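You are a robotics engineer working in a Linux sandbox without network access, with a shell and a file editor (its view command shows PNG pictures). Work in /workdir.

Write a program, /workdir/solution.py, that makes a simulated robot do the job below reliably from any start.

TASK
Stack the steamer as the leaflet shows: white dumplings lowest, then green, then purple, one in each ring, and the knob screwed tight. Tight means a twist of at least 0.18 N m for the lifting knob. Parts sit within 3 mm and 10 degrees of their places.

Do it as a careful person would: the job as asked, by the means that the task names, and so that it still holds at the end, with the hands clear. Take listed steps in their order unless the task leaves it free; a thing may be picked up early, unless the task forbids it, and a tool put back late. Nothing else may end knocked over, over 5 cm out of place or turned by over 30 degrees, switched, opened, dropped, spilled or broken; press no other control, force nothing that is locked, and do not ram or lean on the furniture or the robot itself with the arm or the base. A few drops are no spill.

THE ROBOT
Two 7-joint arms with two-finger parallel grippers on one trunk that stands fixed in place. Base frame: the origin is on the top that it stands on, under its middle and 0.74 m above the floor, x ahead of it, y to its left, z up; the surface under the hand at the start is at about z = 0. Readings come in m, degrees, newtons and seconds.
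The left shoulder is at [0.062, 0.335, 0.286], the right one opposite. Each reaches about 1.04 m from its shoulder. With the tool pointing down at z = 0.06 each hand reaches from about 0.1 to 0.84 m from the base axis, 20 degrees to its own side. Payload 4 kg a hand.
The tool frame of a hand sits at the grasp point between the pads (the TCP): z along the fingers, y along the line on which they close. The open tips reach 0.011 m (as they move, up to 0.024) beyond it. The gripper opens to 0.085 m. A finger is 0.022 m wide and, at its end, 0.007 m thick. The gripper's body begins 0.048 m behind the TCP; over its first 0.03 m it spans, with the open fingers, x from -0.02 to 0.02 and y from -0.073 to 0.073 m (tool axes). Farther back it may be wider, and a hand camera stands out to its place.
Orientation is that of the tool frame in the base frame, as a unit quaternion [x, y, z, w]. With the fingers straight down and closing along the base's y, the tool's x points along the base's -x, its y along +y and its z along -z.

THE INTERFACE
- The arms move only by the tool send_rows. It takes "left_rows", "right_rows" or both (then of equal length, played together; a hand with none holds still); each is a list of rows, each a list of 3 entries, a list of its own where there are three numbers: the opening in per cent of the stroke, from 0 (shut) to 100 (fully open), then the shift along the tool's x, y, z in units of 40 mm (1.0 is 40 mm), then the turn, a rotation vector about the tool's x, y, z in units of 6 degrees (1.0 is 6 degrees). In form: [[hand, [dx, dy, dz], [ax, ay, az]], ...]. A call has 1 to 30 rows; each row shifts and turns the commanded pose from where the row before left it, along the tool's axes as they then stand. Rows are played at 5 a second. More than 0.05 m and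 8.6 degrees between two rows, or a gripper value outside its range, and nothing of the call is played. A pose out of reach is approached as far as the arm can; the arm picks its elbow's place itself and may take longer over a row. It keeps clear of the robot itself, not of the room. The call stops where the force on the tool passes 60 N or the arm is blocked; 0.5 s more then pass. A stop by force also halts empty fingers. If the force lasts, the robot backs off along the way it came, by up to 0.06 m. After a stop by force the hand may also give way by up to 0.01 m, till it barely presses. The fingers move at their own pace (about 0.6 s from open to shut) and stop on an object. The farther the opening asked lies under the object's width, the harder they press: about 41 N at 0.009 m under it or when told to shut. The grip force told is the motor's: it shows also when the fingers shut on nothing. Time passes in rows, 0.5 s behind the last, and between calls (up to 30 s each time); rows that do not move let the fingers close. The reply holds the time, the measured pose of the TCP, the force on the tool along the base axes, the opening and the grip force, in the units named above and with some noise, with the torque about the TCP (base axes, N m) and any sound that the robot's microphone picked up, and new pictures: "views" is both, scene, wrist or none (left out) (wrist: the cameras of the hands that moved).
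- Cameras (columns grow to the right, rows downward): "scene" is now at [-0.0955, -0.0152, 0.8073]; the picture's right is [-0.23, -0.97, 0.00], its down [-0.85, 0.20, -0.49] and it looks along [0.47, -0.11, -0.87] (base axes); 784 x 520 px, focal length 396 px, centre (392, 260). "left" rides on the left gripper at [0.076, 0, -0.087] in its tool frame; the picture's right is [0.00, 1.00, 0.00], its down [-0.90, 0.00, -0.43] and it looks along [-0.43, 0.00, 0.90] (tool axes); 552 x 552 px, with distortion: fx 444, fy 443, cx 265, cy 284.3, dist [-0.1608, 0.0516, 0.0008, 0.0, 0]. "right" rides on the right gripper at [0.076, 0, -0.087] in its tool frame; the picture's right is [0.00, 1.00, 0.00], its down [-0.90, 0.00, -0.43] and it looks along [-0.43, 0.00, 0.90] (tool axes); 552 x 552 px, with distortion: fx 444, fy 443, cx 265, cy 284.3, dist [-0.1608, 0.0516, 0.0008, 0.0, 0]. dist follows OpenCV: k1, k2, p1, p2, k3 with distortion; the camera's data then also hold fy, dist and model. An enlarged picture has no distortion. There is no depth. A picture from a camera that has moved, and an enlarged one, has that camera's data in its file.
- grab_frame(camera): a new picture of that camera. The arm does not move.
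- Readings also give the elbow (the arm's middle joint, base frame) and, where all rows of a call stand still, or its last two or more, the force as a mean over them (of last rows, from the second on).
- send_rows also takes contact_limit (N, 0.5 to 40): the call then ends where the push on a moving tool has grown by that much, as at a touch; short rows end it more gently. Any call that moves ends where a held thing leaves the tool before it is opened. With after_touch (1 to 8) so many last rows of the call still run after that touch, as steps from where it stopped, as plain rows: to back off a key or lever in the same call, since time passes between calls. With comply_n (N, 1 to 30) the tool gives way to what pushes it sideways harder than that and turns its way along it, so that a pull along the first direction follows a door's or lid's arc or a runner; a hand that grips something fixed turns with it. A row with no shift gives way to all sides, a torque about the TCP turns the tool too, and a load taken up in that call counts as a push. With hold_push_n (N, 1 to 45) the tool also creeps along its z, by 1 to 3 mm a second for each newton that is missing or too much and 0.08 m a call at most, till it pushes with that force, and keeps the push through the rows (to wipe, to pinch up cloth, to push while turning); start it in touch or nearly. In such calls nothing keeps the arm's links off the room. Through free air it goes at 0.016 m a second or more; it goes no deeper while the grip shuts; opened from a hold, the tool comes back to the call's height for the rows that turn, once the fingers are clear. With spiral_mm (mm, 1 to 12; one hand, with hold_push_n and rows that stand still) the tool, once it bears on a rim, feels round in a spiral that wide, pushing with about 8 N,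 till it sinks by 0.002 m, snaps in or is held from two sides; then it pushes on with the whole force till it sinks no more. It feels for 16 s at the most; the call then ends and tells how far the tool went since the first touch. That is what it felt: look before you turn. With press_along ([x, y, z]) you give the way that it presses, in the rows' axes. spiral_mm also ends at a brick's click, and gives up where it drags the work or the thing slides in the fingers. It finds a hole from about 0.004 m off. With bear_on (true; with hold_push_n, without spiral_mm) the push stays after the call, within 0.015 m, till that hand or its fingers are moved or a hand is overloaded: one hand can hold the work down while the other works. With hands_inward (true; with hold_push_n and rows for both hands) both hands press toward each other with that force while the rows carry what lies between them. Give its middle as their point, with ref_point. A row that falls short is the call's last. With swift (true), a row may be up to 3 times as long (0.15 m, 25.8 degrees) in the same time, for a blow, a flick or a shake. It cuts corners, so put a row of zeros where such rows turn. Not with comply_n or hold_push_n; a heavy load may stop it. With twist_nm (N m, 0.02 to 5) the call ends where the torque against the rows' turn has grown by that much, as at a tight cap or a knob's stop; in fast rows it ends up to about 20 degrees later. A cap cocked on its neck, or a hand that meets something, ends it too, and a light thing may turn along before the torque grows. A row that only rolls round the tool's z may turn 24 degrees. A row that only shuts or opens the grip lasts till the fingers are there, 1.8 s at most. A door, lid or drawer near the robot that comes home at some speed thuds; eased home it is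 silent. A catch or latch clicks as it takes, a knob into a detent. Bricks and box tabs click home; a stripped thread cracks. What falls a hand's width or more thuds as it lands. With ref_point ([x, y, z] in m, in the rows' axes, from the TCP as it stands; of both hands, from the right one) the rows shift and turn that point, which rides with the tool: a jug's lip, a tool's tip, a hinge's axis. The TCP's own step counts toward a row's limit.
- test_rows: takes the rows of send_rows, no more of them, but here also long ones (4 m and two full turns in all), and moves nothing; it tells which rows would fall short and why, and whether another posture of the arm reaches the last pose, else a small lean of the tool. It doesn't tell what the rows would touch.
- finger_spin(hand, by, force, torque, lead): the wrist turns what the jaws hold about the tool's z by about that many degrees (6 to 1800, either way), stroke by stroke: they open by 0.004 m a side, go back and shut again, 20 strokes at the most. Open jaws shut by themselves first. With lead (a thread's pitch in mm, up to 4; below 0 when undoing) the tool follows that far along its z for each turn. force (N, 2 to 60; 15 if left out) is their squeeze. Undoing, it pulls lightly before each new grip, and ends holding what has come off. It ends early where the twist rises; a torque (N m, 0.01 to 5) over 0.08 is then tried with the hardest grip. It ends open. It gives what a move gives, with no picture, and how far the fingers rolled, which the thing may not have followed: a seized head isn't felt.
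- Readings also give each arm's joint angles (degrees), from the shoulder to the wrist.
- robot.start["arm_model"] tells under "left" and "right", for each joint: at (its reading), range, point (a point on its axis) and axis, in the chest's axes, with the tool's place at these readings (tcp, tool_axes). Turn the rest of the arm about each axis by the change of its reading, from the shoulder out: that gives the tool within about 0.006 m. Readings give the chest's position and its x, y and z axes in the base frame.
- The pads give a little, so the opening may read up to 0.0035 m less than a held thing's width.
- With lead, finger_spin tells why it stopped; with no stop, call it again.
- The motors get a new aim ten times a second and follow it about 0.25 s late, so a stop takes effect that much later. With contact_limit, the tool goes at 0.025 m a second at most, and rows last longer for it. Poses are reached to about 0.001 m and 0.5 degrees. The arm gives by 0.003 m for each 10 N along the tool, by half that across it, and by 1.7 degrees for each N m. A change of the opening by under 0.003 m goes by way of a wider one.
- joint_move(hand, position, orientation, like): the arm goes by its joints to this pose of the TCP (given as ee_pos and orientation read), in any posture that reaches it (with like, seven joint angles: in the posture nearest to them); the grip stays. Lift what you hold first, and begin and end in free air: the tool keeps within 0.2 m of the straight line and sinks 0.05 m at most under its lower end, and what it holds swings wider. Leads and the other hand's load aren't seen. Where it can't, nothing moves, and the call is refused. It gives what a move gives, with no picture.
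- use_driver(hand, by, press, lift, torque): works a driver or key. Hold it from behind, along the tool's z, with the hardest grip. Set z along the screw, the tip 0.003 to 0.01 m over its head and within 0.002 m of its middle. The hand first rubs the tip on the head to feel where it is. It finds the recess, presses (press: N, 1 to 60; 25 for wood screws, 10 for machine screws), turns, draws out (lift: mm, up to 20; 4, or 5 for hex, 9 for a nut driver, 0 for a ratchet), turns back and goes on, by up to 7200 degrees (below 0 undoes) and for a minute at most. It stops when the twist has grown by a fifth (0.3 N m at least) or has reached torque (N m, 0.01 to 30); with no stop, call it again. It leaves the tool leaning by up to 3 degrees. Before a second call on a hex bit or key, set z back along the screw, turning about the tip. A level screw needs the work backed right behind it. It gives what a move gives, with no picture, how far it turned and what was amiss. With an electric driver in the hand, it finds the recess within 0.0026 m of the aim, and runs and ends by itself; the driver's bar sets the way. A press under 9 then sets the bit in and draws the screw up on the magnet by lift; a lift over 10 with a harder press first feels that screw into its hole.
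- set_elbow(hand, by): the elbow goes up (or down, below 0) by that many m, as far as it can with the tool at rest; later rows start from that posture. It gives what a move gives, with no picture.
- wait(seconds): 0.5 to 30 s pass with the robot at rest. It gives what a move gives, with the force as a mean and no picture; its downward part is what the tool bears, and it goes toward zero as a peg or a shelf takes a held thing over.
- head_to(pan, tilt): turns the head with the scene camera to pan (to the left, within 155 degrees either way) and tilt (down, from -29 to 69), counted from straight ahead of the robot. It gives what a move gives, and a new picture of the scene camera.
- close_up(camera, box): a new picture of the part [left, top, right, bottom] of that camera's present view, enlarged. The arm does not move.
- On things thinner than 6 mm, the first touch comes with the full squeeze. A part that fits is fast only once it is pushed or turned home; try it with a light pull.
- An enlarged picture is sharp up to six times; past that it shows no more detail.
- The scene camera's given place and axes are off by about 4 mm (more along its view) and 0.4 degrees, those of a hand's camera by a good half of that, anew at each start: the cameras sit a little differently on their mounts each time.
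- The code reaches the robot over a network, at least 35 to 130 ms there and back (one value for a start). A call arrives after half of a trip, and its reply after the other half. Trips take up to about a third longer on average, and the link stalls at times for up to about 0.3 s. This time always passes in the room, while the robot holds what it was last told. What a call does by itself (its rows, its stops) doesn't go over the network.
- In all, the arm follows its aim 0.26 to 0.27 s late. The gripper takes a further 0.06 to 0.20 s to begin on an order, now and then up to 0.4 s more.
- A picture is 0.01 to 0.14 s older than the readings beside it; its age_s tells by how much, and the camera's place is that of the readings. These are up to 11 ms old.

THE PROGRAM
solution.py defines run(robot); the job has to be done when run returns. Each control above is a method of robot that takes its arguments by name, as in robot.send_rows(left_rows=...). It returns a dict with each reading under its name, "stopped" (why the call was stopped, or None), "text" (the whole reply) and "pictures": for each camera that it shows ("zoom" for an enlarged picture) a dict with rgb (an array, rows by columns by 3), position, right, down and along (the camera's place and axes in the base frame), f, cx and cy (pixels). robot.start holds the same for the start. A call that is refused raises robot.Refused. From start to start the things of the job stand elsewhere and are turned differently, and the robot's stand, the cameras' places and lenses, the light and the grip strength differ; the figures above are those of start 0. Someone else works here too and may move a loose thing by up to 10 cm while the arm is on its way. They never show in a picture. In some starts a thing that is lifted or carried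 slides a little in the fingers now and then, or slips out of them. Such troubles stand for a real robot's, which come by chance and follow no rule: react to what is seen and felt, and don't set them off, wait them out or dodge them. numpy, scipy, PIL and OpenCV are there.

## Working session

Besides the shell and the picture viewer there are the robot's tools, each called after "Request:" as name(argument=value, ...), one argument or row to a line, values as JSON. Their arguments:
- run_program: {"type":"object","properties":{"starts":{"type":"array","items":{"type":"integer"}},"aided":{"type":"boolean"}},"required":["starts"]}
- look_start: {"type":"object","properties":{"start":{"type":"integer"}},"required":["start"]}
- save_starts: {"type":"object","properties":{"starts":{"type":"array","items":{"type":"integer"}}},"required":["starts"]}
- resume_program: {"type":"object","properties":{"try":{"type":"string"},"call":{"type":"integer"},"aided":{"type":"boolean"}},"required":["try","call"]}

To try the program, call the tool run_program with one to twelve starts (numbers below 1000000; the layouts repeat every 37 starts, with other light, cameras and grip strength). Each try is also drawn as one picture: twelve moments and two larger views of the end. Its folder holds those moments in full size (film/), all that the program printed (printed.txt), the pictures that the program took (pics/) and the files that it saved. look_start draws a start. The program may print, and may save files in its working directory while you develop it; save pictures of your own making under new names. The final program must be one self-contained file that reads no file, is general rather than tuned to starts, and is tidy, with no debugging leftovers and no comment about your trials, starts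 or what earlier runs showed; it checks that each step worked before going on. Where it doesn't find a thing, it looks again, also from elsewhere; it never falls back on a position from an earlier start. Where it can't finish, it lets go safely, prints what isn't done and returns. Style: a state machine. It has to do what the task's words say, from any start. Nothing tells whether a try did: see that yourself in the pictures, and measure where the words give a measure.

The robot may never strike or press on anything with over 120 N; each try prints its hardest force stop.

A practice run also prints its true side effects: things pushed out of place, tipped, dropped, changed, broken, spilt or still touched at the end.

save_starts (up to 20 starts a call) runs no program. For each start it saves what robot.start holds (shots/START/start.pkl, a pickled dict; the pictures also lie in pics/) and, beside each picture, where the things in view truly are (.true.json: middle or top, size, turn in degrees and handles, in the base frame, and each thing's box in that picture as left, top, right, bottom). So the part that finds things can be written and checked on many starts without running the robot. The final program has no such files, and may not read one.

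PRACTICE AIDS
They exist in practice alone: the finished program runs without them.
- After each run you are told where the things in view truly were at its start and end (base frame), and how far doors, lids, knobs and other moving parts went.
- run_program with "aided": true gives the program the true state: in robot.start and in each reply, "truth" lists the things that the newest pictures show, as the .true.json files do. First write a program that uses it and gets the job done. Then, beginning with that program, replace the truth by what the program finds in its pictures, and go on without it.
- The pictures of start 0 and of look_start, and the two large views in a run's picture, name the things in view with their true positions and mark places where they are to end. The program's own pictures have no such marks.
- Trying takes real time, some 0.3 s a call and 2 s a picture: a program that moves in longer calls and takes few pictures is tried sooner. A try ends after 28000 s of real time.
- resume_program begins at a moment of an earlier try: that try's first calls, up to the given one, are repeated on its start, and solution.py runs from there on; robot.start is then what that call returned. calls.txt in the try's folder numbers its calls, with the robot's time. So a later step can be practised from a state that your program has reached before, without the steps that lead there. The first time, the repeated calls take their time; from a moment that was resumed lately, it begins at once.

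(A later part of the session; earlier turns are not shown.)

```bash
cd /workdir; cat src/3_room.py src/4_arm.py src/5_plan.py
```

```text
# ---------------------------------------------------------------- the room

@dataclass
class Box:
    centre: np.ndarray
    half: np.ndarray
    axes: np.ndarray = field(default_factory=lambda: np.eye(3))

    def local(self, points):
        return (points - self.centre) @ self.axes

    def face(self):
        """Points all over the side that faces the box's -x."""
        ticks = np.linspace(-1, 1, 30)
        face = np.stack(np.meshgrid([-1], ticks, ticks), -1).reshape(-1, 3)
        return self.centre + face * self.half @ self.axes.T

    def distance(self, points):
        beyond = np.abs(self.local(points)) - self.half
        return np.linalg.norm(np.maximum(beyond, 0), axis=-1) + np.minimum(beyond.max(-1), 0)


def box_between(low, high):
    low, high = np.array(low), np.array(high)
    return Box((low + high) / 2, (high - low) / 2)


@dataclass
class Room:
    """The table's edges, and the leaflet and trays on it."""

    back: float
    left: float
    right: float
    leaflet: Box
    trays: list

    def floor(self, point):
        """The height of the surface under a place."""
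        on_tray = any((np.abs(tray.local(point)[:2]) < tray.half[:2]).all() for tray in self.trays)
        return TRAY_FLOOR if on_tray else 0.0

    def on_table(self, points):
        x, y = points[..., 0], points[..., 1]
        return (x > -0.04) & (x < self.back - 0.015) & (y > self.right + 0.015) & (y < self.left - 0.005)

    def furniture(self):
        """The walls, the counter on the left with what stands on it, and the leaflet."""
        foot = self.leaflet.centre - self.leaflet.half[2] * self.leaflet.axes[:, 2]
        ahead = heading(bearing(self.leaflet.axes[:, 0]))
        prop = Box(foot + 0.15 * ahead + 0.05 * UP, np.array([0.08, LEAFLET_WIDTH / 2, 0.05]),
                   about_z(bearing(ahead)))
        return [box_between((self.back, -2, -1), (2, 2, 2)),
                box_between((-2, -2, -1), (2, self.right, 2)),
                box_between((0.12, self.left, -1), (2, 2, 0.19)),
                box_between((0.25, self.left + 0.09, -1), (2, 2, 2)),
                self.leaflet, prop]

    def rims(self):
        boxes = []
        for tray, along, side in product(self.trays, (0, 1), (-1, 1)):
            half = tray.half.copy()
            half[along] = 0.003
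            boxes.append(Box(tray.centre + side * (tray.half[along] - 0.003) * tray.axes[:, along],
                             half, tray.axes))
        return boxes


class TableMap:
    """The colours of the table from above, gathered from several views."""

    STEP = 0.003

    def __init__(self, views):
        self.grid = level_grid(np.array([0.4, 0.0, 0.006]), 0.96, self.STEP)[140:-140]
        self.x, self.y = self.grid[:, 0, 0], self.grid[0, :, 1]
        pixels = [view.project(self.grid) for view in views]
        seen = [lookup(view.clear, where) for view, where in zip(views, pixels)]
        self.valid = (sum(seen) > 0.9).astype(np.float32)
        self.like = {
            colour: self.valid * sum(lookup(view.likeness(colour), where) * weight
                                     for view, where, weight in zip(views, pixels, seen))
            / np.maximum(sum(seen), 0.9)
            for colour in ("wood", "steel", "blue", "slate")}

    def edge(self, wood, valid, ticks):
        """Where the table's colours end, going along the first axis."""
        return ticks[np.argmax(np.cumsum(wood.sum(1) - 0.15 * valid.sum(1)))]

    def edges(self):
        wood, valid = self.like["wood"] + self.like["blue"], self.valid
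        rows = (self.x > 0.0) & (self.x < 0.75)
        left = self.edge(wood[rows].T[self.y > 0], valid[rows].T[self.y > 0], self.y[self.y > 0])
        right = self.edge(*(part[self.y < 0][::-1] for part in (wood[rows].T, valid[rows].T, self.y)))
        columns, rows = (self.y > right) & (self.y < left), self.x > 0.3
        return self.edge(wood[rows][:, columns], valid[rows][:, columns], self.x[rows]), left, right

    def leaflet(self, back, left, right):
        """The leaflet, by the straight foot of a pale sheet of its width."""
        half, depth, front = round(LEAFLET_WIDTH / 2 / self.STEP), 12, 5
        kernel = np.zeros((2 * depth + 1, 2 * half + 25), np.float32)
        kernel[depth:, 12:-12] = 2 / ((depth + 1) * (2 * half + 1))
        kernel[depth - front:depth, 12:-12] = -1 / (front * (2 * half + 1))
        kernel[depth:, :10] = kernel[depth:, -10:] = -0.25 / (10 * (depth + 1))
        pale = self.like["steel"] + 0.5 * (1 - self.valid)
        allowed = np.outer((self.x > 0.3) & (self.x < back - 0.08), (self.y > right) & (self.y < left))
        options = []
        for yaw in np.arange(-12, 13, 1.5):
            padded = np.pad(kernel, ((20, 20), (5, 5)))
            middle = (padded.shape[1] // 2, padded.shape[0] // 2)
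            turned = cv2.warpAffine(padded, cv2.getRotationMatrix2D(middle, yaw, 1), padded.shape[::-1])
            score = cv2.filter2D(pale, -1, turned) * allowed
            options.append((score.max(), yaw, np.unravel_index(np.argmax(score), score.shape)))
        _, yaw, cell = max(options)
        axes = about_z(yaw) @ Rotation.from_euler("y", LEAFLET_LEAN, degrees=True).as_matrix()
        half = np.array([0.003, LEAFLET_WIDTH / 2 + 0.005, LEAFLET_LENGTH / 2])
        return Box(self.grid[cell] * [1, 1, 0] + half[2] * axes[:, 2], half, axes)

    def tray(self, colour, table):
        """The largest patch of that colour on the table as a tray, or None."""
        mask = ((self.like[colour] > 0.5) & table).astype(np.uint8)
        thin = 9 if colour == "slate" else 2
        mask = cv2.morphologyEx(mask, cv2.MORPH_CLOSE, np.ones((3, 3)))
        mask = cv2.morphologyEx(mask, cv2.MORPH_OPEN, cv2.getStructuringElement(cv2.MORPH_ELLIPSE, (thin, thin)))
        count, labels, stats, _ = cv2.connectedComponentsWithStats(mask)
        if count < 2 or stats[1:, 4].max() * self.STEP ** 2 < 0.01:
            return None
        cells = self.grid[labels == 1 + np.argmax(stats[1:, 4])]
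        middle, size, yaw = cv2.minAreaRect(cells[:, :2].astype(np.float32))
        return Box(np.array([*middle, TRAY_RIM / 2]), np.array([*size, TRAY_RIM]) / 2, about_z(yaw))

    def room(self):
        edges = self.edges()
        room = Room(*edges, self.leaflet(*edges), [])
        table = room.on_table(self.grid) & (room.leaflet.distance(self.grid) > 0.008)
        table &= room.furniture()[-1].distance(self.grid) > 0.05
        room.trays = [tray for tray in (self.tray("blue", table), self.tray("slate", table)) if tray]
        return room

    def discs(self, room):
        """The middles of the steel discs: the plates and the stand's foot."""
        cells = PLATE.radius / self.STEP
        score = disc_score(self.like["steel"], self.valid, cells - 1, (cells + 2, cells + 5))
        score *= room.on_table(self.grid)
        return [self.grid[cell] * [1, 1, 0] for cell in peaks(score, 1.5 * cells, 0.4)]


# ---------------------------------------------------------------- the arms

STROKE = 0.085
PAD_HALF_WIDTH = 0.011
CAMERA_PLACE = np.array([0.076, 0.0, -0.087])
CAMERA_LEAN = 25.5          # at this tilt a hand's camera looks straight down


def tool_axes(poses):
    """The tool's axes, as columns, for (..., 5) poses."""
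    ahead, tilt = heading(poses[..., 3]), np.radians(poses[..., 4:5])
    x = np.cos(tilt) * ahead + np.sin(tilt) * UP
    z = np.sin(tilt) * ahead - np.cos(tilt) * UP
    return np.stack([x, np.cross(z, x), z], -1)


def pose_of(position, axes):
    return np.array([*position, bearing(np.cross(UP, axes[:, 1])),
                     np.degrees(np.arctan2(axes[2, 0], -axes[2, 2]))])


def pose_with(point_in_tool, point, azimuth, tilt):
    """The poses at that azimuth and tilt that bring a point of the tool to `point`."""
    azimuth, tilt = np.broadcast_arrays(azimuth, tilt)
    poses = np.zeros((*azimuth.shape, 5))
    poses[..., 3], poses[..., 4] = azimuth, tilt
    poses[..., :3] = point - (tool_axes(poses) @ point_in_tool[..., None])[..., 0]
    return poses


def shifted(poses, shift):
    poses = np.array(poses, float)
    poses[..., :3] += shift
    return poses


def at_height(poses, height):
    poses = np.array(poses, float)
    poses[..., 2] = height
    return poses


def tip_reach(opening):
    """How far the fingertips stand beyond the TCP at this opening."""
    return 0.0243 - 0.057 + np.sqrt(0.057 ** 2 - (opening / 2 - 0.006) ** 2)


def hand_spheres(opening):
    """The hand as spheres (x, y, z, radius) in the tool's axes; the fingers come first."""
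    inner, tip = opening / 2 / MM, tip_reach(opening) / MM
    finger = [(x, inner + 3.5, tip - 3.5, 3.7) for x in (-7.5, 0, 7.5)]
    finger += [(x, inner + 7, tip - back, 7.5) for x in (-4.5, 4.5) for back in (12, 22, 32)]
    links = [(x, y, z, r) for x in (-7, 7) for y, z, r in
             ((inner + 12, tip - 42, 12), (inner + 21, tip - 52, 12), (inner / 2 + 37, -52, 13),
              (inner / 4 + 48, -70, 13), (48, -86, 13), (inner / 2 + 15, -48, 12))]
    links += [(0, 20, -68, 22), (0, 22, -92, 23), (55, 26, -149, 25)]
    middle = [(0, 0, -112, 41), (-40, 0, -93, 16), (-40, 0, -109, 16), (82, 0, -98, 21),
              (55, 0, -116, 16), (55, 0, -149, 24), (0, 0, -150, 45), (0, 0, -195, 46),
              (0, 0, -245, 48), (0, 0, -305, 57)]
    mirrored = [(x, side * y, z, r) for x, y, z, r in finger + links for side in (-1, 1)]
    return np.array(mirrored + middle) * MM


FINGER_SPHERES = 18


def placed_spheres(spheres, position, axes):
    centres = position[..., None, :] + spheres[:, :3] @ np.swapaxes(axes, -1, -2)
    return np.concatenate([centres, np.broadcast_to(spheres[:, 3:], (*centres.shape[:-1], 1))], -1)


def chain(start, end, radii):
    """Spheres of these radii, evenly spaced between two points."""
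    share = np.linspace(0, 1, len(radii))[:, None]
    centres = start[..., None, :] * (1 - share) + end[..., None, :] * share
    return np.concatenate([centres, np.broadcast_to(np.array(radii)[:, None], (*centres.shape[:-1], 1))], -1)


# The trunk: its foot, the bracket on it, the pole and the head.
TRUNK = np.vstack([
    [(0, 0, 0, 0.054), (0, 0, 0.025, 0.054), (0, 0, 0.062, 0.044), (-0.12, 0, 0.82, 0.09)],
    *(chain(np.array([-0.02, y, 0.095]), np.array([0.056, y, 0.095]), [0.016] * 5) for y in (-0.013, 0.013)),
    chain(np.array([-0.01, 0, 0.11]), np.array([-0.16, 0, 0.74]), [0.022] * 24)])


class Arm:
    """The kinematics of one arm, for many postures at once.  Joint angles are in radians."""

    UPPER_SPHERES = 9

    def __init__(self, start, name):
        model = start["arm_model"][name]
        origin, chest = np.array(start["chest position"]), np.array(start["chest axes"])
        self.name = name
        self.zero, self.limits = np.radians(model["at"]), np.radians(model["range"])
        self.points = origin + np.array(model["point"]) @ chest
        self.axes = np.array(model["axis"]) @ chest
        self.axes /= np.linalg.norm(self.axes, axis=1)[:, None]
        self.cross = np.cross(np.eye(3)[None], self.axes[:, None])
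        self.tcp = origin + np.array(model["tcp"]) @ chest
        self.tool = Rotation.from_matrix((np.array(model["tool_axes"]) @ chest).T).as_matrix()
        self.foot = self.points[0] * [1, 1, 0]
        self.pillar = chain(self.foot, self.foot + self.points[1, 2] * UP, [0.05] * 8 + [0.056, 0.06, 0.06])

    def forward(self, joints):
        """The TCP, the tool's axes, and each joint's point and axis."""
        turn, shift = np.broadcast_to(np.eye(3), (len(joints), 3, 3)), np.zeros((len(joints), 3))
        points, axes = [], []
        for point, axis, cross, angle in zip(self.points, self.axes, self.cross, (joints - self.zero).T):
            points.append(turn @ point + shift)
            axes.append(turn @ axis)
            turn = turn @ (np.eye(3) + np.sin(angle)[:, None, None] * cross
                           + (1 - np.cos(angle))[:, None, None] * (cross @ cross))
            shift = points[-1] - turn @ point
        return turn @ self.tcp + shift, turn @ self.tool, np.stack(points, 1), np.stack(axes, 1)

    def follow(self, joints, poses):
        """The postures (n, m, 7) in which the arm passes through (n, m, 5) poses with the least
        motion of its joints, their joint points, and whether each way is reached throughout."""
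        postures, places, reached = [], [], np.ones(len(joints), bool)
        for pose in np.swapaxes(poses, 0, 1):
            goal = tool_axes(pose)
            for rounds_left in (2, 1, 0):
                tcp, tool, points, axes = self.forward(joints)
                turn = np.cross(np.swapaxes(tool, 1, 2), np.swapaxes(goal, 1, 2)).sum(1) / 2
                error = np.hstack([pose[:, :3] - tcp, 0.3 * turn])
                jacobian = np.concatenate([np.cross(axes, tcp[:, None] - points), 0.3 * axes], 2)
                square = np.swapaxes(jacobian, 1, 2) @ jacobian + 2e-5 * np.eye(6)
                step = (jacobian @ np.linalg.solve(square, error[..., None]))[..., 0]
                joints = joints + step / np.maximum(np.abs(step).max(1) / 0.5, 1)[:, None]
            reached &= np.linalg.norm(error, axis=1) < 0.003
            postures.append(joints)
            places.append(points)
        return np.stack(postures, 1), np.stack(places, 1), reached

    def margin(self, joints):
        """How far the nearest joint is from the end of its range, in degrees."""
        return np.degrees(np.minimum(joints - self.limits[:, 0], self.limits[:, 1] - joints).min(-1))

    def link_spheres(self, points):
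        """The upper arm (first) and the forearm as spheres."""
        upper = chain(points[..., 1, :], points[..., 3, :], [0.056] * 8 + [0.064])
        fore = chain(points[..., 3, :], points[..., 5, :], [0.05] * 7)[..., 1:-1, :]
        return np.concatenate([upper, fore], -2)

    def spheres(self, joints, opening):
        """The whole arm in one posture, without its pillar."""
        tcp, tool, points, _ = self.forward(joints[None])
        return np.vstack([placed_spheres(hand_spheres(opening), tcp[0], tool[0]), self.link_spheres(points[0])])

    def rest_posture(self, outward):
        """The arm folded high above its pillar, turned outward by that many degrees."""
        swing = outward * np.sign(self.foot[1]) * np.sign(self.axes[0, 2])
        return np.radians([swing, -20, 0, 96, 0, 104, 0])


# ---------------------------------------------------------------- the planner

TRAVEL_HEIGHT = 0.25        # of the TCP, clear of the rod
OVER_ROD = ROD_TOP + 0.025  # of a carried part's base
AZIMUTHS = np.arange(0.0, 360.0, 15.0)


@dataclass
class Obstacles:
    balls: np.ndarray = ()      # x, y, z, radius
    drums: np.ndarray = ()      # x, y, radius, bottom, top
    boxes: list = ()

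    def gap(self, spheres):
        """The least distance from each set of (n, ..., 4) spheres to any obstacle."""
        flat = spheres.reshape(-1, 4).astype(np.float32)
        gap = np.ones(len(flat), np.float32)
        low, high = flat[:, :3].min(0) - 0.12, flat[:, :3].max(0) + 0.12
        x, y, z = np.ascontiguousarray(flat[:, :3].T)
        for *centre, radius in np.asarray(self.balls, np.float32):
            if (centre > low - radius).all() and (centre < high + radius).all():
                distance = np.sqrt((x - centre[0]) ** 2 + (y - centre[1]) ** 2 + (z - centre[2]) ** 2)
                np.minimum(gap, distance - radius, out=gap)
        for cx, cy, radius, bottom, top in np.asarray(self.drums, np.float32):
            out, over = np.hypot(x - cx, y - cy) - radius, np.maximum(z - top, bottom - z)
            distance = np.hypot(np.maximum(out, 0), np.maximum(over, 0)) + np.minimum(np.maximum(out, over), 0)
            np.minimum(gap, distance, out=gap)
        for box in self.boxes:
            np.minimum(gap, box.distance(flat[:, :3]), out=gap)
        return (gap - flat[:, 3]).reshape(len(spheres), -1).min(1)


def shortfall(gap, least, wanted):
    """What a gap costs: nothing from `wanted` up, 1 at `least`, and no way below that."""
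    return np.where(gap < least, np.inf, np.maximum((wanted - gap) / (wanted - least), 0) ** 2)


@dataclass
class Leg:
    """A stretch of a route, for each of n candidates.  `near` ones are slow and may pass close."""

    poses: np.ndarray
    opening: float
    near: bool
    load: np.ndarray = field(default_factory=lambda: np.zeros((0, 4)))


@dataclass
class Route:
    cost: float
    legs: list              # each leg's poses, as (m, 5)
    joints: np.ndarray      # the posture at its end
    choice: int             # which goal it leads to


def straight(start, end, steps):
    share = np.linspace(0, 1, steps + 1)[1:, None]
    return start[..., None, :] * (1 - share) + end[..., None, :] * share


def swung(start, end, steps, pivot):
    """Like `straight`, but round the upright line through `pivot`."""
    poses = straight(start, end, steps)
    polar = [np.stack([bearing(pose[:, :3] - pivot), apart(pose, pivot)], -1) for pose in (start, end)]
    angle, radius = np.moveaxis(straight(*polar, steps), -1, 0)
    poses[..., :2] = (pivot + radius[..., None] * heading(angle))[..., :2]
    return poses


def route_length(start, poses):
    """The way through (..., m, 5) poses from `start`, in full rows, as it adds up."""
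    steps = np.diff(poses, axis=-2, prepend=np.broadcast_to(start, poses[..., :1, :].shape))
    return np.cumsum(np.maximum(np.linalg.norm(steps[..., :3], axis=-1) / 0.04,
                                np.linalg.norm(steps[..., 3:], axis=-1) / 8), -1)


class Planner:
    """Finds clear routes for one arm among things that stand still."""

    def __init__(self, arm, room, parts, robot):
        self.arm = arm
        self.parts = parts
        self.rims = Obstacles(boxes=room.rims())
        self.fixed = Obstacles(balls=robot, boxes=room.furniture())
        self.pillar = Obstacles(balls=arm.pillar)

    def hand_cost(self, leg, rows):
        poses = leg.poses[rows]
        spheres = placed_spheres(np.vstack([hand_spheres(leg.opening), leg.load]),
                                 poses[..., :3], tool_axes(poses))
        fixed = np.minimum(self.fixed.gap(spheres), self.pillar.gap(spheres))
        if not leg.near:
            return 3 * shortfall(fixed, 0.012, 0.05) + 3 * shortfall(self.parts.gap(spheres), 0.012, 0.035)
        body = spheres[..., FINGER_SPHERES:len(spheres[0, 0]) - len(leg.load), :]
        over_table = (body[..., 2] - body[..., 3]).min((1, 2))
        return (6 * shortfall(fixed, 0.003, 0.035) + 8 * shortfall(self.parts.gap(spheres), 0.0, 0.012)
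                + 8 * shortfall(self.rims.gap(spheres[:, -2:]), -0.008, 0.006)
                + shortfall(over_table, 0.012, 0.02))

    def arm_cost(self, poses, points):
        links = self.arm.link_spheres(points)
        upper, fore = links[..., 1:Arm.UPPER_SPHERES, :], links[..., Arm.UPPER_SPHERES:, :]
        hand = placed_spheres(hand_spheres(0.06)[FINGER_SPHERES::2], poses[..., :3], tool_axes(poses))
        own = (np.linalg.norm(hand[..., :, None, :3] - upper[..., None, :, :3], axis=-1)
               - hand[..., :, None, 3] - upper[..., None, :, 3]).min((1, 2, 3))
        moving = links[..., 1:, :]
        gap = np.minimum.reduce([self.fixed.gap(moving), self.parts.gap(moving), self.pillar.gap(fore)])
        return 6 * shortfall(gap, 0.012, 0.05) + 3 * shortfall(own, 0.01, 0.04)

    def routes(self, joints, start, goals, heights, opening, then=lambda goals: [],
               load=np.zeros((0, 4)), extra=0.0, keep=1):
        """The best clear routes from `start` to one of the `goals`, at most one to each goal.

        A route rises to one of `heights` if it starts lower, crosses, comes down on the goal, and
        goes on by the legs that `then` makes from the goals.  `extra` is each goal's own cost.
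        """
        tail = then(goals)
        everyone = np.arange(len(goals))
        own_cost = extra + sum((self.hand_cost(leg, everyone) for leg in tail), np.zeros(len(goals)))
        choice, turn, height, curved = (np.array(column) for column in zip(*product(
            everyone, (-360, 0, 360), heights, (False, True))))
        ends = goals[choice]
        ends[:, 3] = start[3] + wrap(ends[:, 3] - start[3]) + turn
        usable = np.isfinite(own_cost[choice]) & (np.abs(ends[:, 3] - start[3]) < 340)
        choice, ends, height, curved = choice[usable], ends[usable], height[usable], curved[usable]
        if not len(choice):
            return []

        starts = np.tile(start, (len(ends), 1))
        up, over = (at_height(poses, np.maximum(height, poses[:, 2])) for poses in (starts, ends))
        crossing = np.where(curved[:, None, None], swung(up, over, 18, self.arm.foot), straight(up, over, 18))
        head = [Leg(straight(starts, up, 4), opening, True), Leg(crossing, opening, False, load),
                Leg(straight(over, ends, 4), opening, True)]
        legs = head + then(ends)
        poses = np.concatenate([leg.poses for leg in legs], 1)

        postures, points, reached = self.arm.follow(np.tile(joints, (len(ends), 1)), poses)
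        least = min(6, self.arm.margin(joints) - 1)
        cost = (own_cost[choice] + 0.03 * route_length(start, poses)[:, -1] + np.where(reached, 0, np.inf)
                + 4 * shortfall(self.arm.margin(postures).min(1), least, 22))

        found, order = {}, np.argsort(cost)
        order = order[np.isfinite(cost[order])]
        for first in range(0, len(order), 12):
            rows = order[first:first + 12]
            if len(found) >= keep and sorted(r.cost for r in found.values())[keep - 1] < cost[rows[0]] + 0.3:
                break
            total = cost[rows] + self.arm_cost(poses[rows], points[rows])
            total += sum(self.hand_cost(leg, rows) for leg in head)
            for row, value in zip(rows, total):
                if value < (found[choice[row]].cost if choice[row] in found else np.inf):
                    found[choice[row]] = Route(value, [leg.poses[row] for leg in legs],
                                               postures[row, -1], choice[row])
        return sorted(found.values(), key=lambda route: route.cost)[:keep]

    def swing_gap(self, start, end, opening):
        """The least gap to anything on the way between two postures, joint by joint."""
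        spheres = np.array([self.arm.spheres(joints, opening) for joints in straight(start, end, 20)])
        return min(self.fixed.gap(spheres[None])[0], self.parts.gap(spheres[None])[0])


@dataclass
class Hold:
    """How a part lies in a hand: its base in the tool's axes, the tilt of the hand at which it is
    upright, and how far the hand's azimuth is ahead of its yaw."""

    kind: Kind
    base: np.ndarray
    tilt: float
    turn: float = 0.0

    def poses(self, place, azimuth):
        """The hand's poses that stand the part on `place`."""
        return pose_with(self.base, place, azimuth, self.tilt)

    def place(self, pose):
        return pose[:3] + tool_axes(pose) @ self.base

    def load(self):
        up = tool_axes(np.array([0, 0, 0, 0, self.tilt])).T
        if self.kind is not PLATE:
            return np.array([[*(self.base + 0.014 * up @ UP), 0.018]])
        rim = (0.064 * heading(np.arange(0, 360, 20)) + 0.008 * UP) @ up.T
        return np.column_stack([self.base + rim, np.full(len(rim), 0.009)])


def usual_hold(kind, tilt, turn=0.0):
    """The hold with the pads' low corner just over the part's base and its middle well between them."""
    side = 1 if tilt <= 0 else -1
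    corner = np.array([side * PAD_HALF_WIDTH, 0, tip_reach(kind.width)])
    past_middle = side * PAD_HALF_WIDTH * (1 - abs(tilt) / 50) + (0.003 if kind is PLATE else 0)
    axes = tool_axes(np.array([0, 0, 0, 0, tilt]))
    return Hold(kind, corner - np.array([past_middle, 0, kind.foot]) @ axes, tilt, turn)


def hover_over(grips):
    """Where the hand looks at a part before it goes down to these grip poses."""
    return shifted(grips, 0.045 * UP - 0.05 * tool_axes(grips)[..., 2])


def descent(kind, hovers):
    """The legs from the hover poses down to the grip."""
    grips = shifted(hovers, 0.05 * tool_axes(hovers)[..., 2] - 0.045 * UP)
    above = shifted(grips, 0.03 * UP)
    return [Leg(straight(hovers, above, 2), kind.gap, True), Leg(straight(above, grips, 3), kind.gap, True)]


def withdrawal(poses):
    """Where the hand goes after letting go: up, or back from the rod if it leans towards it."""
    back = np.where(poses[..., 4:5] > 30, 0.06, 0.0)
    return shifted(poses, (0.065 - back / 2) * UP - back * heading(poses[..., 3]))


def looking_at(point, azimuth, tilt, distance):
    """The poses from which a hand's camera has `point` in the middle of its picture."""
    return pose_with(sight_line(distance)[-1, :3], point, azimuth, tilt)


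def sight_line(distance):
    """Small spheres along a hand camera's line of sight, in the tool's axes."""
    along = np.array([-np.sin(np.radians(CAMERA_LEAN)), 0, np.cos(np.radians(CAMERA_LEAN))])
    return chain(CAMERA_PLACE + 0.1 * along, CAMERA_PLACE + distance * along, [0.012] * 12)
```

```bash
cd /workdir; cat src/6_body.py src/7_bench.py
```

```text
# ---------------------------------------------------------------- the robot

class Slipped(Exception):
    """The held part has left the fingers."""


class Hindered(Exception):
    """A move ended short of its goal."""


class Hand:
    """One arm with its gripper and camera, and the pose that it was last told to take."""

    def __init__(self, body, name):
        self.body = body
        self.name = name
        self.arm = Arm(body.robot.start, name)
        self.opening = STROKE
        self.rest = self.arm.rest_posture(0)
        self.parked = False
        self.calibrated = False
        self.aim_at(*self.frame)

    def reading(self, what):
        return np.array(self.body.readings[f"{self.name}_{what}"])

    @property
    def frame(self):
        return self.reading("ee_pos"), Rotation.from_quat(self.reading("orientation")).as_matrix()

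    @property
    def pose(self):
        return pose_of(*self.frame)

    @property
    def joints(self):
        return np.radians(self.reading("joint angles"))

    def spheres(self):
        points = self.arm.forward(self.joints[None])[2][0]
        return np.vstack([placed_spheres(hand_spheres(float(self.reading("opening"))), *self.frame),
                          self.arm.link_spheres(points)])

    def aim_at(self, position, axes):
        self.aim_position, self.aim_axes = np.array(position), axes

    def correct_aim(self):
        """Draw the remembered pose towards the measured one, which scatters round the true one."""
        position, axes = self.frame
        turn = Rotation.from_matrix(axes @ self.aim_axes.T).as_rotvec()
        if np.linalg.norm(position - self.aim_position) > 0.005 or np.linalg.norm(turn) > 0.025:
            self.aim_at(position, axes)
        else:
            self.aim_at(self.aim_position + 0.4 * (position - self.aim_position),
                        Rotation.from_rotvec(0.2 * turn).as_matrix() @ self.aim_axes)

    def sampled(self, legs, speed):
        """The poses, one for each row, that lead along the legs and ease in and out of each."""
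        start, result = pose_of(self.aim_position, self.aim_axes), []
        for leg in legs:
            leg = np.array(leg, float).reshape(-1, 5)
            leg[:, 3] -= 360 * np.round((leg[0, 3] - start[3]) / 360)
            way = np.append(0, route_length(start, leg))
            if way[-1] < 0.02 and len(legs) > 1:
                continue
            full_rows = way[-1] * 0.2 / speed
            shares = np.ones(int(np.ceil(full_rows + 1)) if full_rows > 0.5 else 1)
            shares[[0, -1]] = 0.5
            stops = np.cumsum(shares) / shares.sum() * way[-1]
            result.extend(np.column_stack([np.interp(stops, way, column) for column in np.vstack([start, leg]).T]))
            start = leg[-1]
        return result

    def rows_through(self, poses):
        position, axes, rows = self.aim_position, self.aim_axes, []
        for pose in poses:
            goal = tool_axes(pose)
            turn = Rotation.from_matrix(axes.T @ goal).as_rotvec(degrees=True)
            rows.append([100 * self.opening / STROKE, ((pose[:3] - position) @ axes / 0.04).tolist(),
                         (turn / 6).tolist()])
            position, axes = pose[:3], goal
        return rows

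    def send(self, rows, **options):
        reply = self.body.call("send_rows", **{f"{self.name}_rows": rows}, **options)
        self.parked = False
        return reply["stopped"] or ("out of reach" if "out of reach" in reply["text"] else None)

    def move(self, *legs, speed=0.2, touch=None):
        """Go along the legs.  With `touch` (N), stop at a contact and return whether there was one."""
        poses = self.sampled(legs, speed)
        options = {} if touch is None else {"contact_limit": touch}
        for first in range(0, len(poses), 30):
            part = poses[first:first + 30]
            stopped = self.send(self.rows_through(part), **options)
            if stopped:
                self.aim_at(*self.frame)
                if "left the tool" in stopped:
                    raise Slipped
                if touch is None or "as much as was asked" not in stopped:
                    raise Hindered(stopped)
                return True
            self.aim_at(part[-1][:3], tool_axes(part[-1]))
            self.correct_aim()
        return False

    def settle(self, pose, within=0.0006):
        """Go to a pose nearby, and again while the hand is off to the side."""
        for _ in range(4):
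            self.move(pose, speed=0.08)
            if apart(self.pose, pose) < within:
                break

    def in_reach(self, *legs):
        """Whether the robot itself expects to get through these legs."""
        poses = self.sampled(legs, 0.2)
        poses = poses[(len(poses) - 1) % (1 + len(poses) // 30)::1 + len(poses) // 30]
        return not poses or "fall short" not in self.body.call(
            "test_rows", **{f"{self.name}_rows": self.rows_through(poses)})["text"]

    def grip(self, opening):
        """Set the fingers, and return how far apart they end."""
        self.opening = opening
        self.send([[100 * opening / STROKE, [0, 0, 0], [0, 0, 0]]])
        return float(self.reading("opening"))

    def swing_to(self, joints):
        tcp, tool = (part[0] for part in self.arm.forward(joints[None])[:2])
        reply = self.body.call("joint_move", hand=self.name, position=tcp.tolist(),
                               orientation=Rotation.from_matrix(tool).as_quat().tolist(),
                               like=np.degrees(joints).tolist())
        self.aim_at(tcp, tool)
        self.correct_aim()
        if reply["stopped"]:
            raise Hindered(reply["stopped"])

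    def rest_pose(self):
        return pose_of(*(part[0] for part in self.arm.forward(self.rest[None])[:2]))


class Body:
    """The robot: its newest readings, its hands, and what is known of its cameras."""

    def __init__(self, robot):
        self.robot = robot
        self.readings = robot.start
        self.hands = [Hand(self, name) for name in HANDS]
        self.mounts = {camera: np.zeros(6) for camera in ("scene", *HANDS)}
        self.tints = {camera: np.zeros(3) for camera in ("scene", *HANDS)}

    def call(self, control, **arguments):
        reply = getattr(self.robot, control)(**arguments)
        if "left_ee_pos" in reply:
            self.readings = reply
        return reply

    def other(self, hand):
        return self.hands[1 - self.hands.index(hand)]

    def spheres(self):
        return np.vstack([TRUNK, *(part for hand in self.hands for part in (hand.arm.pillar, hand.spheres()))])

    def view(self, camera, picture, blinds=(), robot=None):
        return View(picture, self.mounts[camera], self.tints[camera],
                    self.spheres() if robot is None else robot, blinds)

    def look(self, camera, blinds=()):
        return self.view(camera, self.call("grab_frame", camera=camera)["pictures"][camera], blinds)

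    def turn_head(self, pan, tilt, blinds=()):
        return self.view("scene", self.call("head_to", pan=pan, tilt=tilt)["pictures"]["scene"], blinds)

    def enlarge(self, camera, view, points):
        """An enlarged view of the part of `view` that holds these points, or `view` if they are outside."""
        pixels = view.project(points)
        half = np.max(np.ptp(pixels, axis=0) / view.size) * view.size / 2
        half = np.clip(half, view.size / 12, view.size / 2 - 1)
        middle = (pixels.min(0) + pixels.max(0)) / 2
        if (middle < 0).any() or (middle > view.size).any():
            return view
        middle = np.clip(middle, half, view.size - half)
        box = [int(round(edge)) for edge in (*(middle - half), *(middle + half))]
        return self.view(camera, self.call("close_up", camera=camera, box=box)["pictures"]["zoom"], view.blinds)


# ---------------------------------------------------------------- what is known of the table

def circle_round(centre, radius):
    return centre + radius * heading(np.arange(0.0, 360.0, 15.0))


def seat_height(kind, tier):
    """The height of a part's base in the finished stack."""
    plate = COLLAR_TOP + tier * TIER
    return plate + (PLATE_SKIN if kind in DUMPLINGS else HUB_HEIGHT if kind is SLEEVE else 0.0)


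class Bench:
    """The room, the stand, the parts that are stacked on it and those that still lie about."""

    def __init__(self, room):
        self.room = room
        self.stand = None
        self.stacked = []
        self.loose = []

    def of_kind(self, kind):
        return [thing for thing in self.loose if thing.kind is kind]

    def still_loose(self, kind):
        return kind.count - sum(thing.kind is kind for thing in self.stacked)

    @property
    def top_plate(self):
        return next((thing for thing in reversed(self.stacked) if thing.kind is PLATE), None)

    def rings(self):
        plate = self.top_plate
        return plate.at + RING_CIRCLE * heading(plate.yaw + np.arange(0, 360, 90)) + PLATE_SKIN * UP

    def top_dumplings(self):
        return [thing for thing in self.stacked
                if thing.kind in DUMPLINGS and thing.at[2] > self.top_plate.at[2]]

    def free_rings(self):
        return np.array([ring for ring in self.rings()
                         if all(apart(ring, thing.at) > 0.02 for thing in self.top_dumplings())])

    def floor(self, point):
        """The height of whatever a part at this place stands on."""
        if self.stand is not None and apart(point, self.stand.at) < PLATE.radius:
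            return STAND.height if self.top_plate is None else self.top_plate.at[2] + PLATE_SKIN
        return self.room.floor(point)

    def top_plate_seen(self, fit):
        """Carry the stack along to where its top plate is seen."""
        plate = self.top_plate
        middle, turn = plate.at * [1, 1, 0], wrap(fit.yaw - plate.yaw, 90)
        for thing in (self.stand, *self.stacked):
            thing.at = fit.at * [1, 1, 0] + about_z(turn) @ (thing.at - middle)
            thing.yaw += turn

    def blinds(self, stack=True):
        """The leaflet, whose print looks like parts, and the stack, whose parts are not loose."""
        blinds = [self.room.leaflet.face()]
        if stack and self.stand is not None:
            top = STAND.height if self.top_plate is None else self.top_plate.at[2] + PLATE_SKIN
            rim = circle_round(self.stand.at, STAND.radius + 0.002)
            blinds.append(np.vstack([rim, rim + top * UP]))
            rod = circle_round(self.stand.at, 0.008)
            blinds.append(np.vstack([rod, rod + ROD_TOP * UP]))
            for thing in self.stacked[-5:]:
                if thing.kind is not PLATE:
                    rim = circle_round(thing.at, thing.kind.radius + 0.002)
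                    blinds.append(np.vstack([rim, rim + thing.kind.height * UP]))
        return blinds

    def obstacles(self, without=None):
        balls, drums = [], []
        if self.stand is not None:
            top = STAND.height if self.top_plate is None else self.top_plate.at[2] - 0.002
            drums += [(*self.stand.at[:2], STAND.radius, 0, top), (*self.stand.at[:2], 0.0057, 0, ROD_TOP),
                      (*self.stand.at[:2], 0.012, 0, COLLAR_TOP - 0.004)]
        for thing in self.loose + (self.top_dumplings() if self.top_plate else []):
            x, y, z = thing.at
            if thing is without:
                continue
            if thing.kind in DUMPLINGS:
                balls.append((x, y, z + 0.0105, 0.02))
            elif thing.kind is PLATE:
                drums += [(x, y, PLATE.radius, 0, z + 0.006), (x, y, 0.011, 0, z + HUB_HEIGHT)]
            else:
                drums.append((x, y, thing.kind.radius, 0, z + thing.kind.height))
        return Obstacles(balls, drums)

    def take_in(self, view, centre, half_size, sure=True):
        """Bring the small loose parts up to date from a view.  Returns those that it shows.

        Only a `sure` view moves known parts and drops those whose places it shows empty.
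        """
        shown = []
        for kind in SMALL:
            known = self.of_kind(kind)
            for _, base in find_small(view, self, kind, centre, half_size):
                if any(apart(base, plate.at) < PLATE.radius for plate in self.of_kind(PLATE)):
                    continue
                same = min((thing for thing in known if apart(thing.at, base) < 0.025),
                           key=lambda thing: apart(thing.at, base), default=None)
                if same is None:
                    same = Thing(kind, base)
                    self.loose.append(same)
                else:
                    known.remove(same)
                    same.at = base if sure else same.at
                shown.append(same)
            for thing in known if sure else []:
                rim = circle_round(thing.at + 0.015 * UP, kind.radius + 0.01)
                if view.sample(view.clear, rim).mean() > 0.9 and colour_shares(view, kind, thing.at)[0] < 0.3:
                    self.loose.remove(thing)
        return shown

    def free_spots(self, kind):
        """Places in the middle of the table with room round them, best first."""
        middle = np.array([0.3, self.stand.at[1] / 2, 0.0])
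        spots = level_grid(middle, 0.25, 0.02).reshape(-1, 3)
        probes = np.column_stack([spots + 0.002 * UP, np.full(len(spots), kind.radius)])[:, None]
        room = np.minimum.reduce([
            self.obstacles().gap(probes), Obstacles(boxes=self.room.rims()).gap(probes) + 0.025,
            Obstacles(balls=TRUNK, boxes=self.room.furniture()).gap(probes) - 0.04])
        order = np.argsort(apart(spots, middle) - 4 * np.minimum(room, 0.06))
        chosen = []
        for spot in spots[order[room[order] > 0.032]]:
            if len(chosen) < 6 and all(apart(spot, other) > 0.05 for other in chosen):
                chosen.append(spot + self.room.floor(spot) * UP)
        return np.array(chosen)
```

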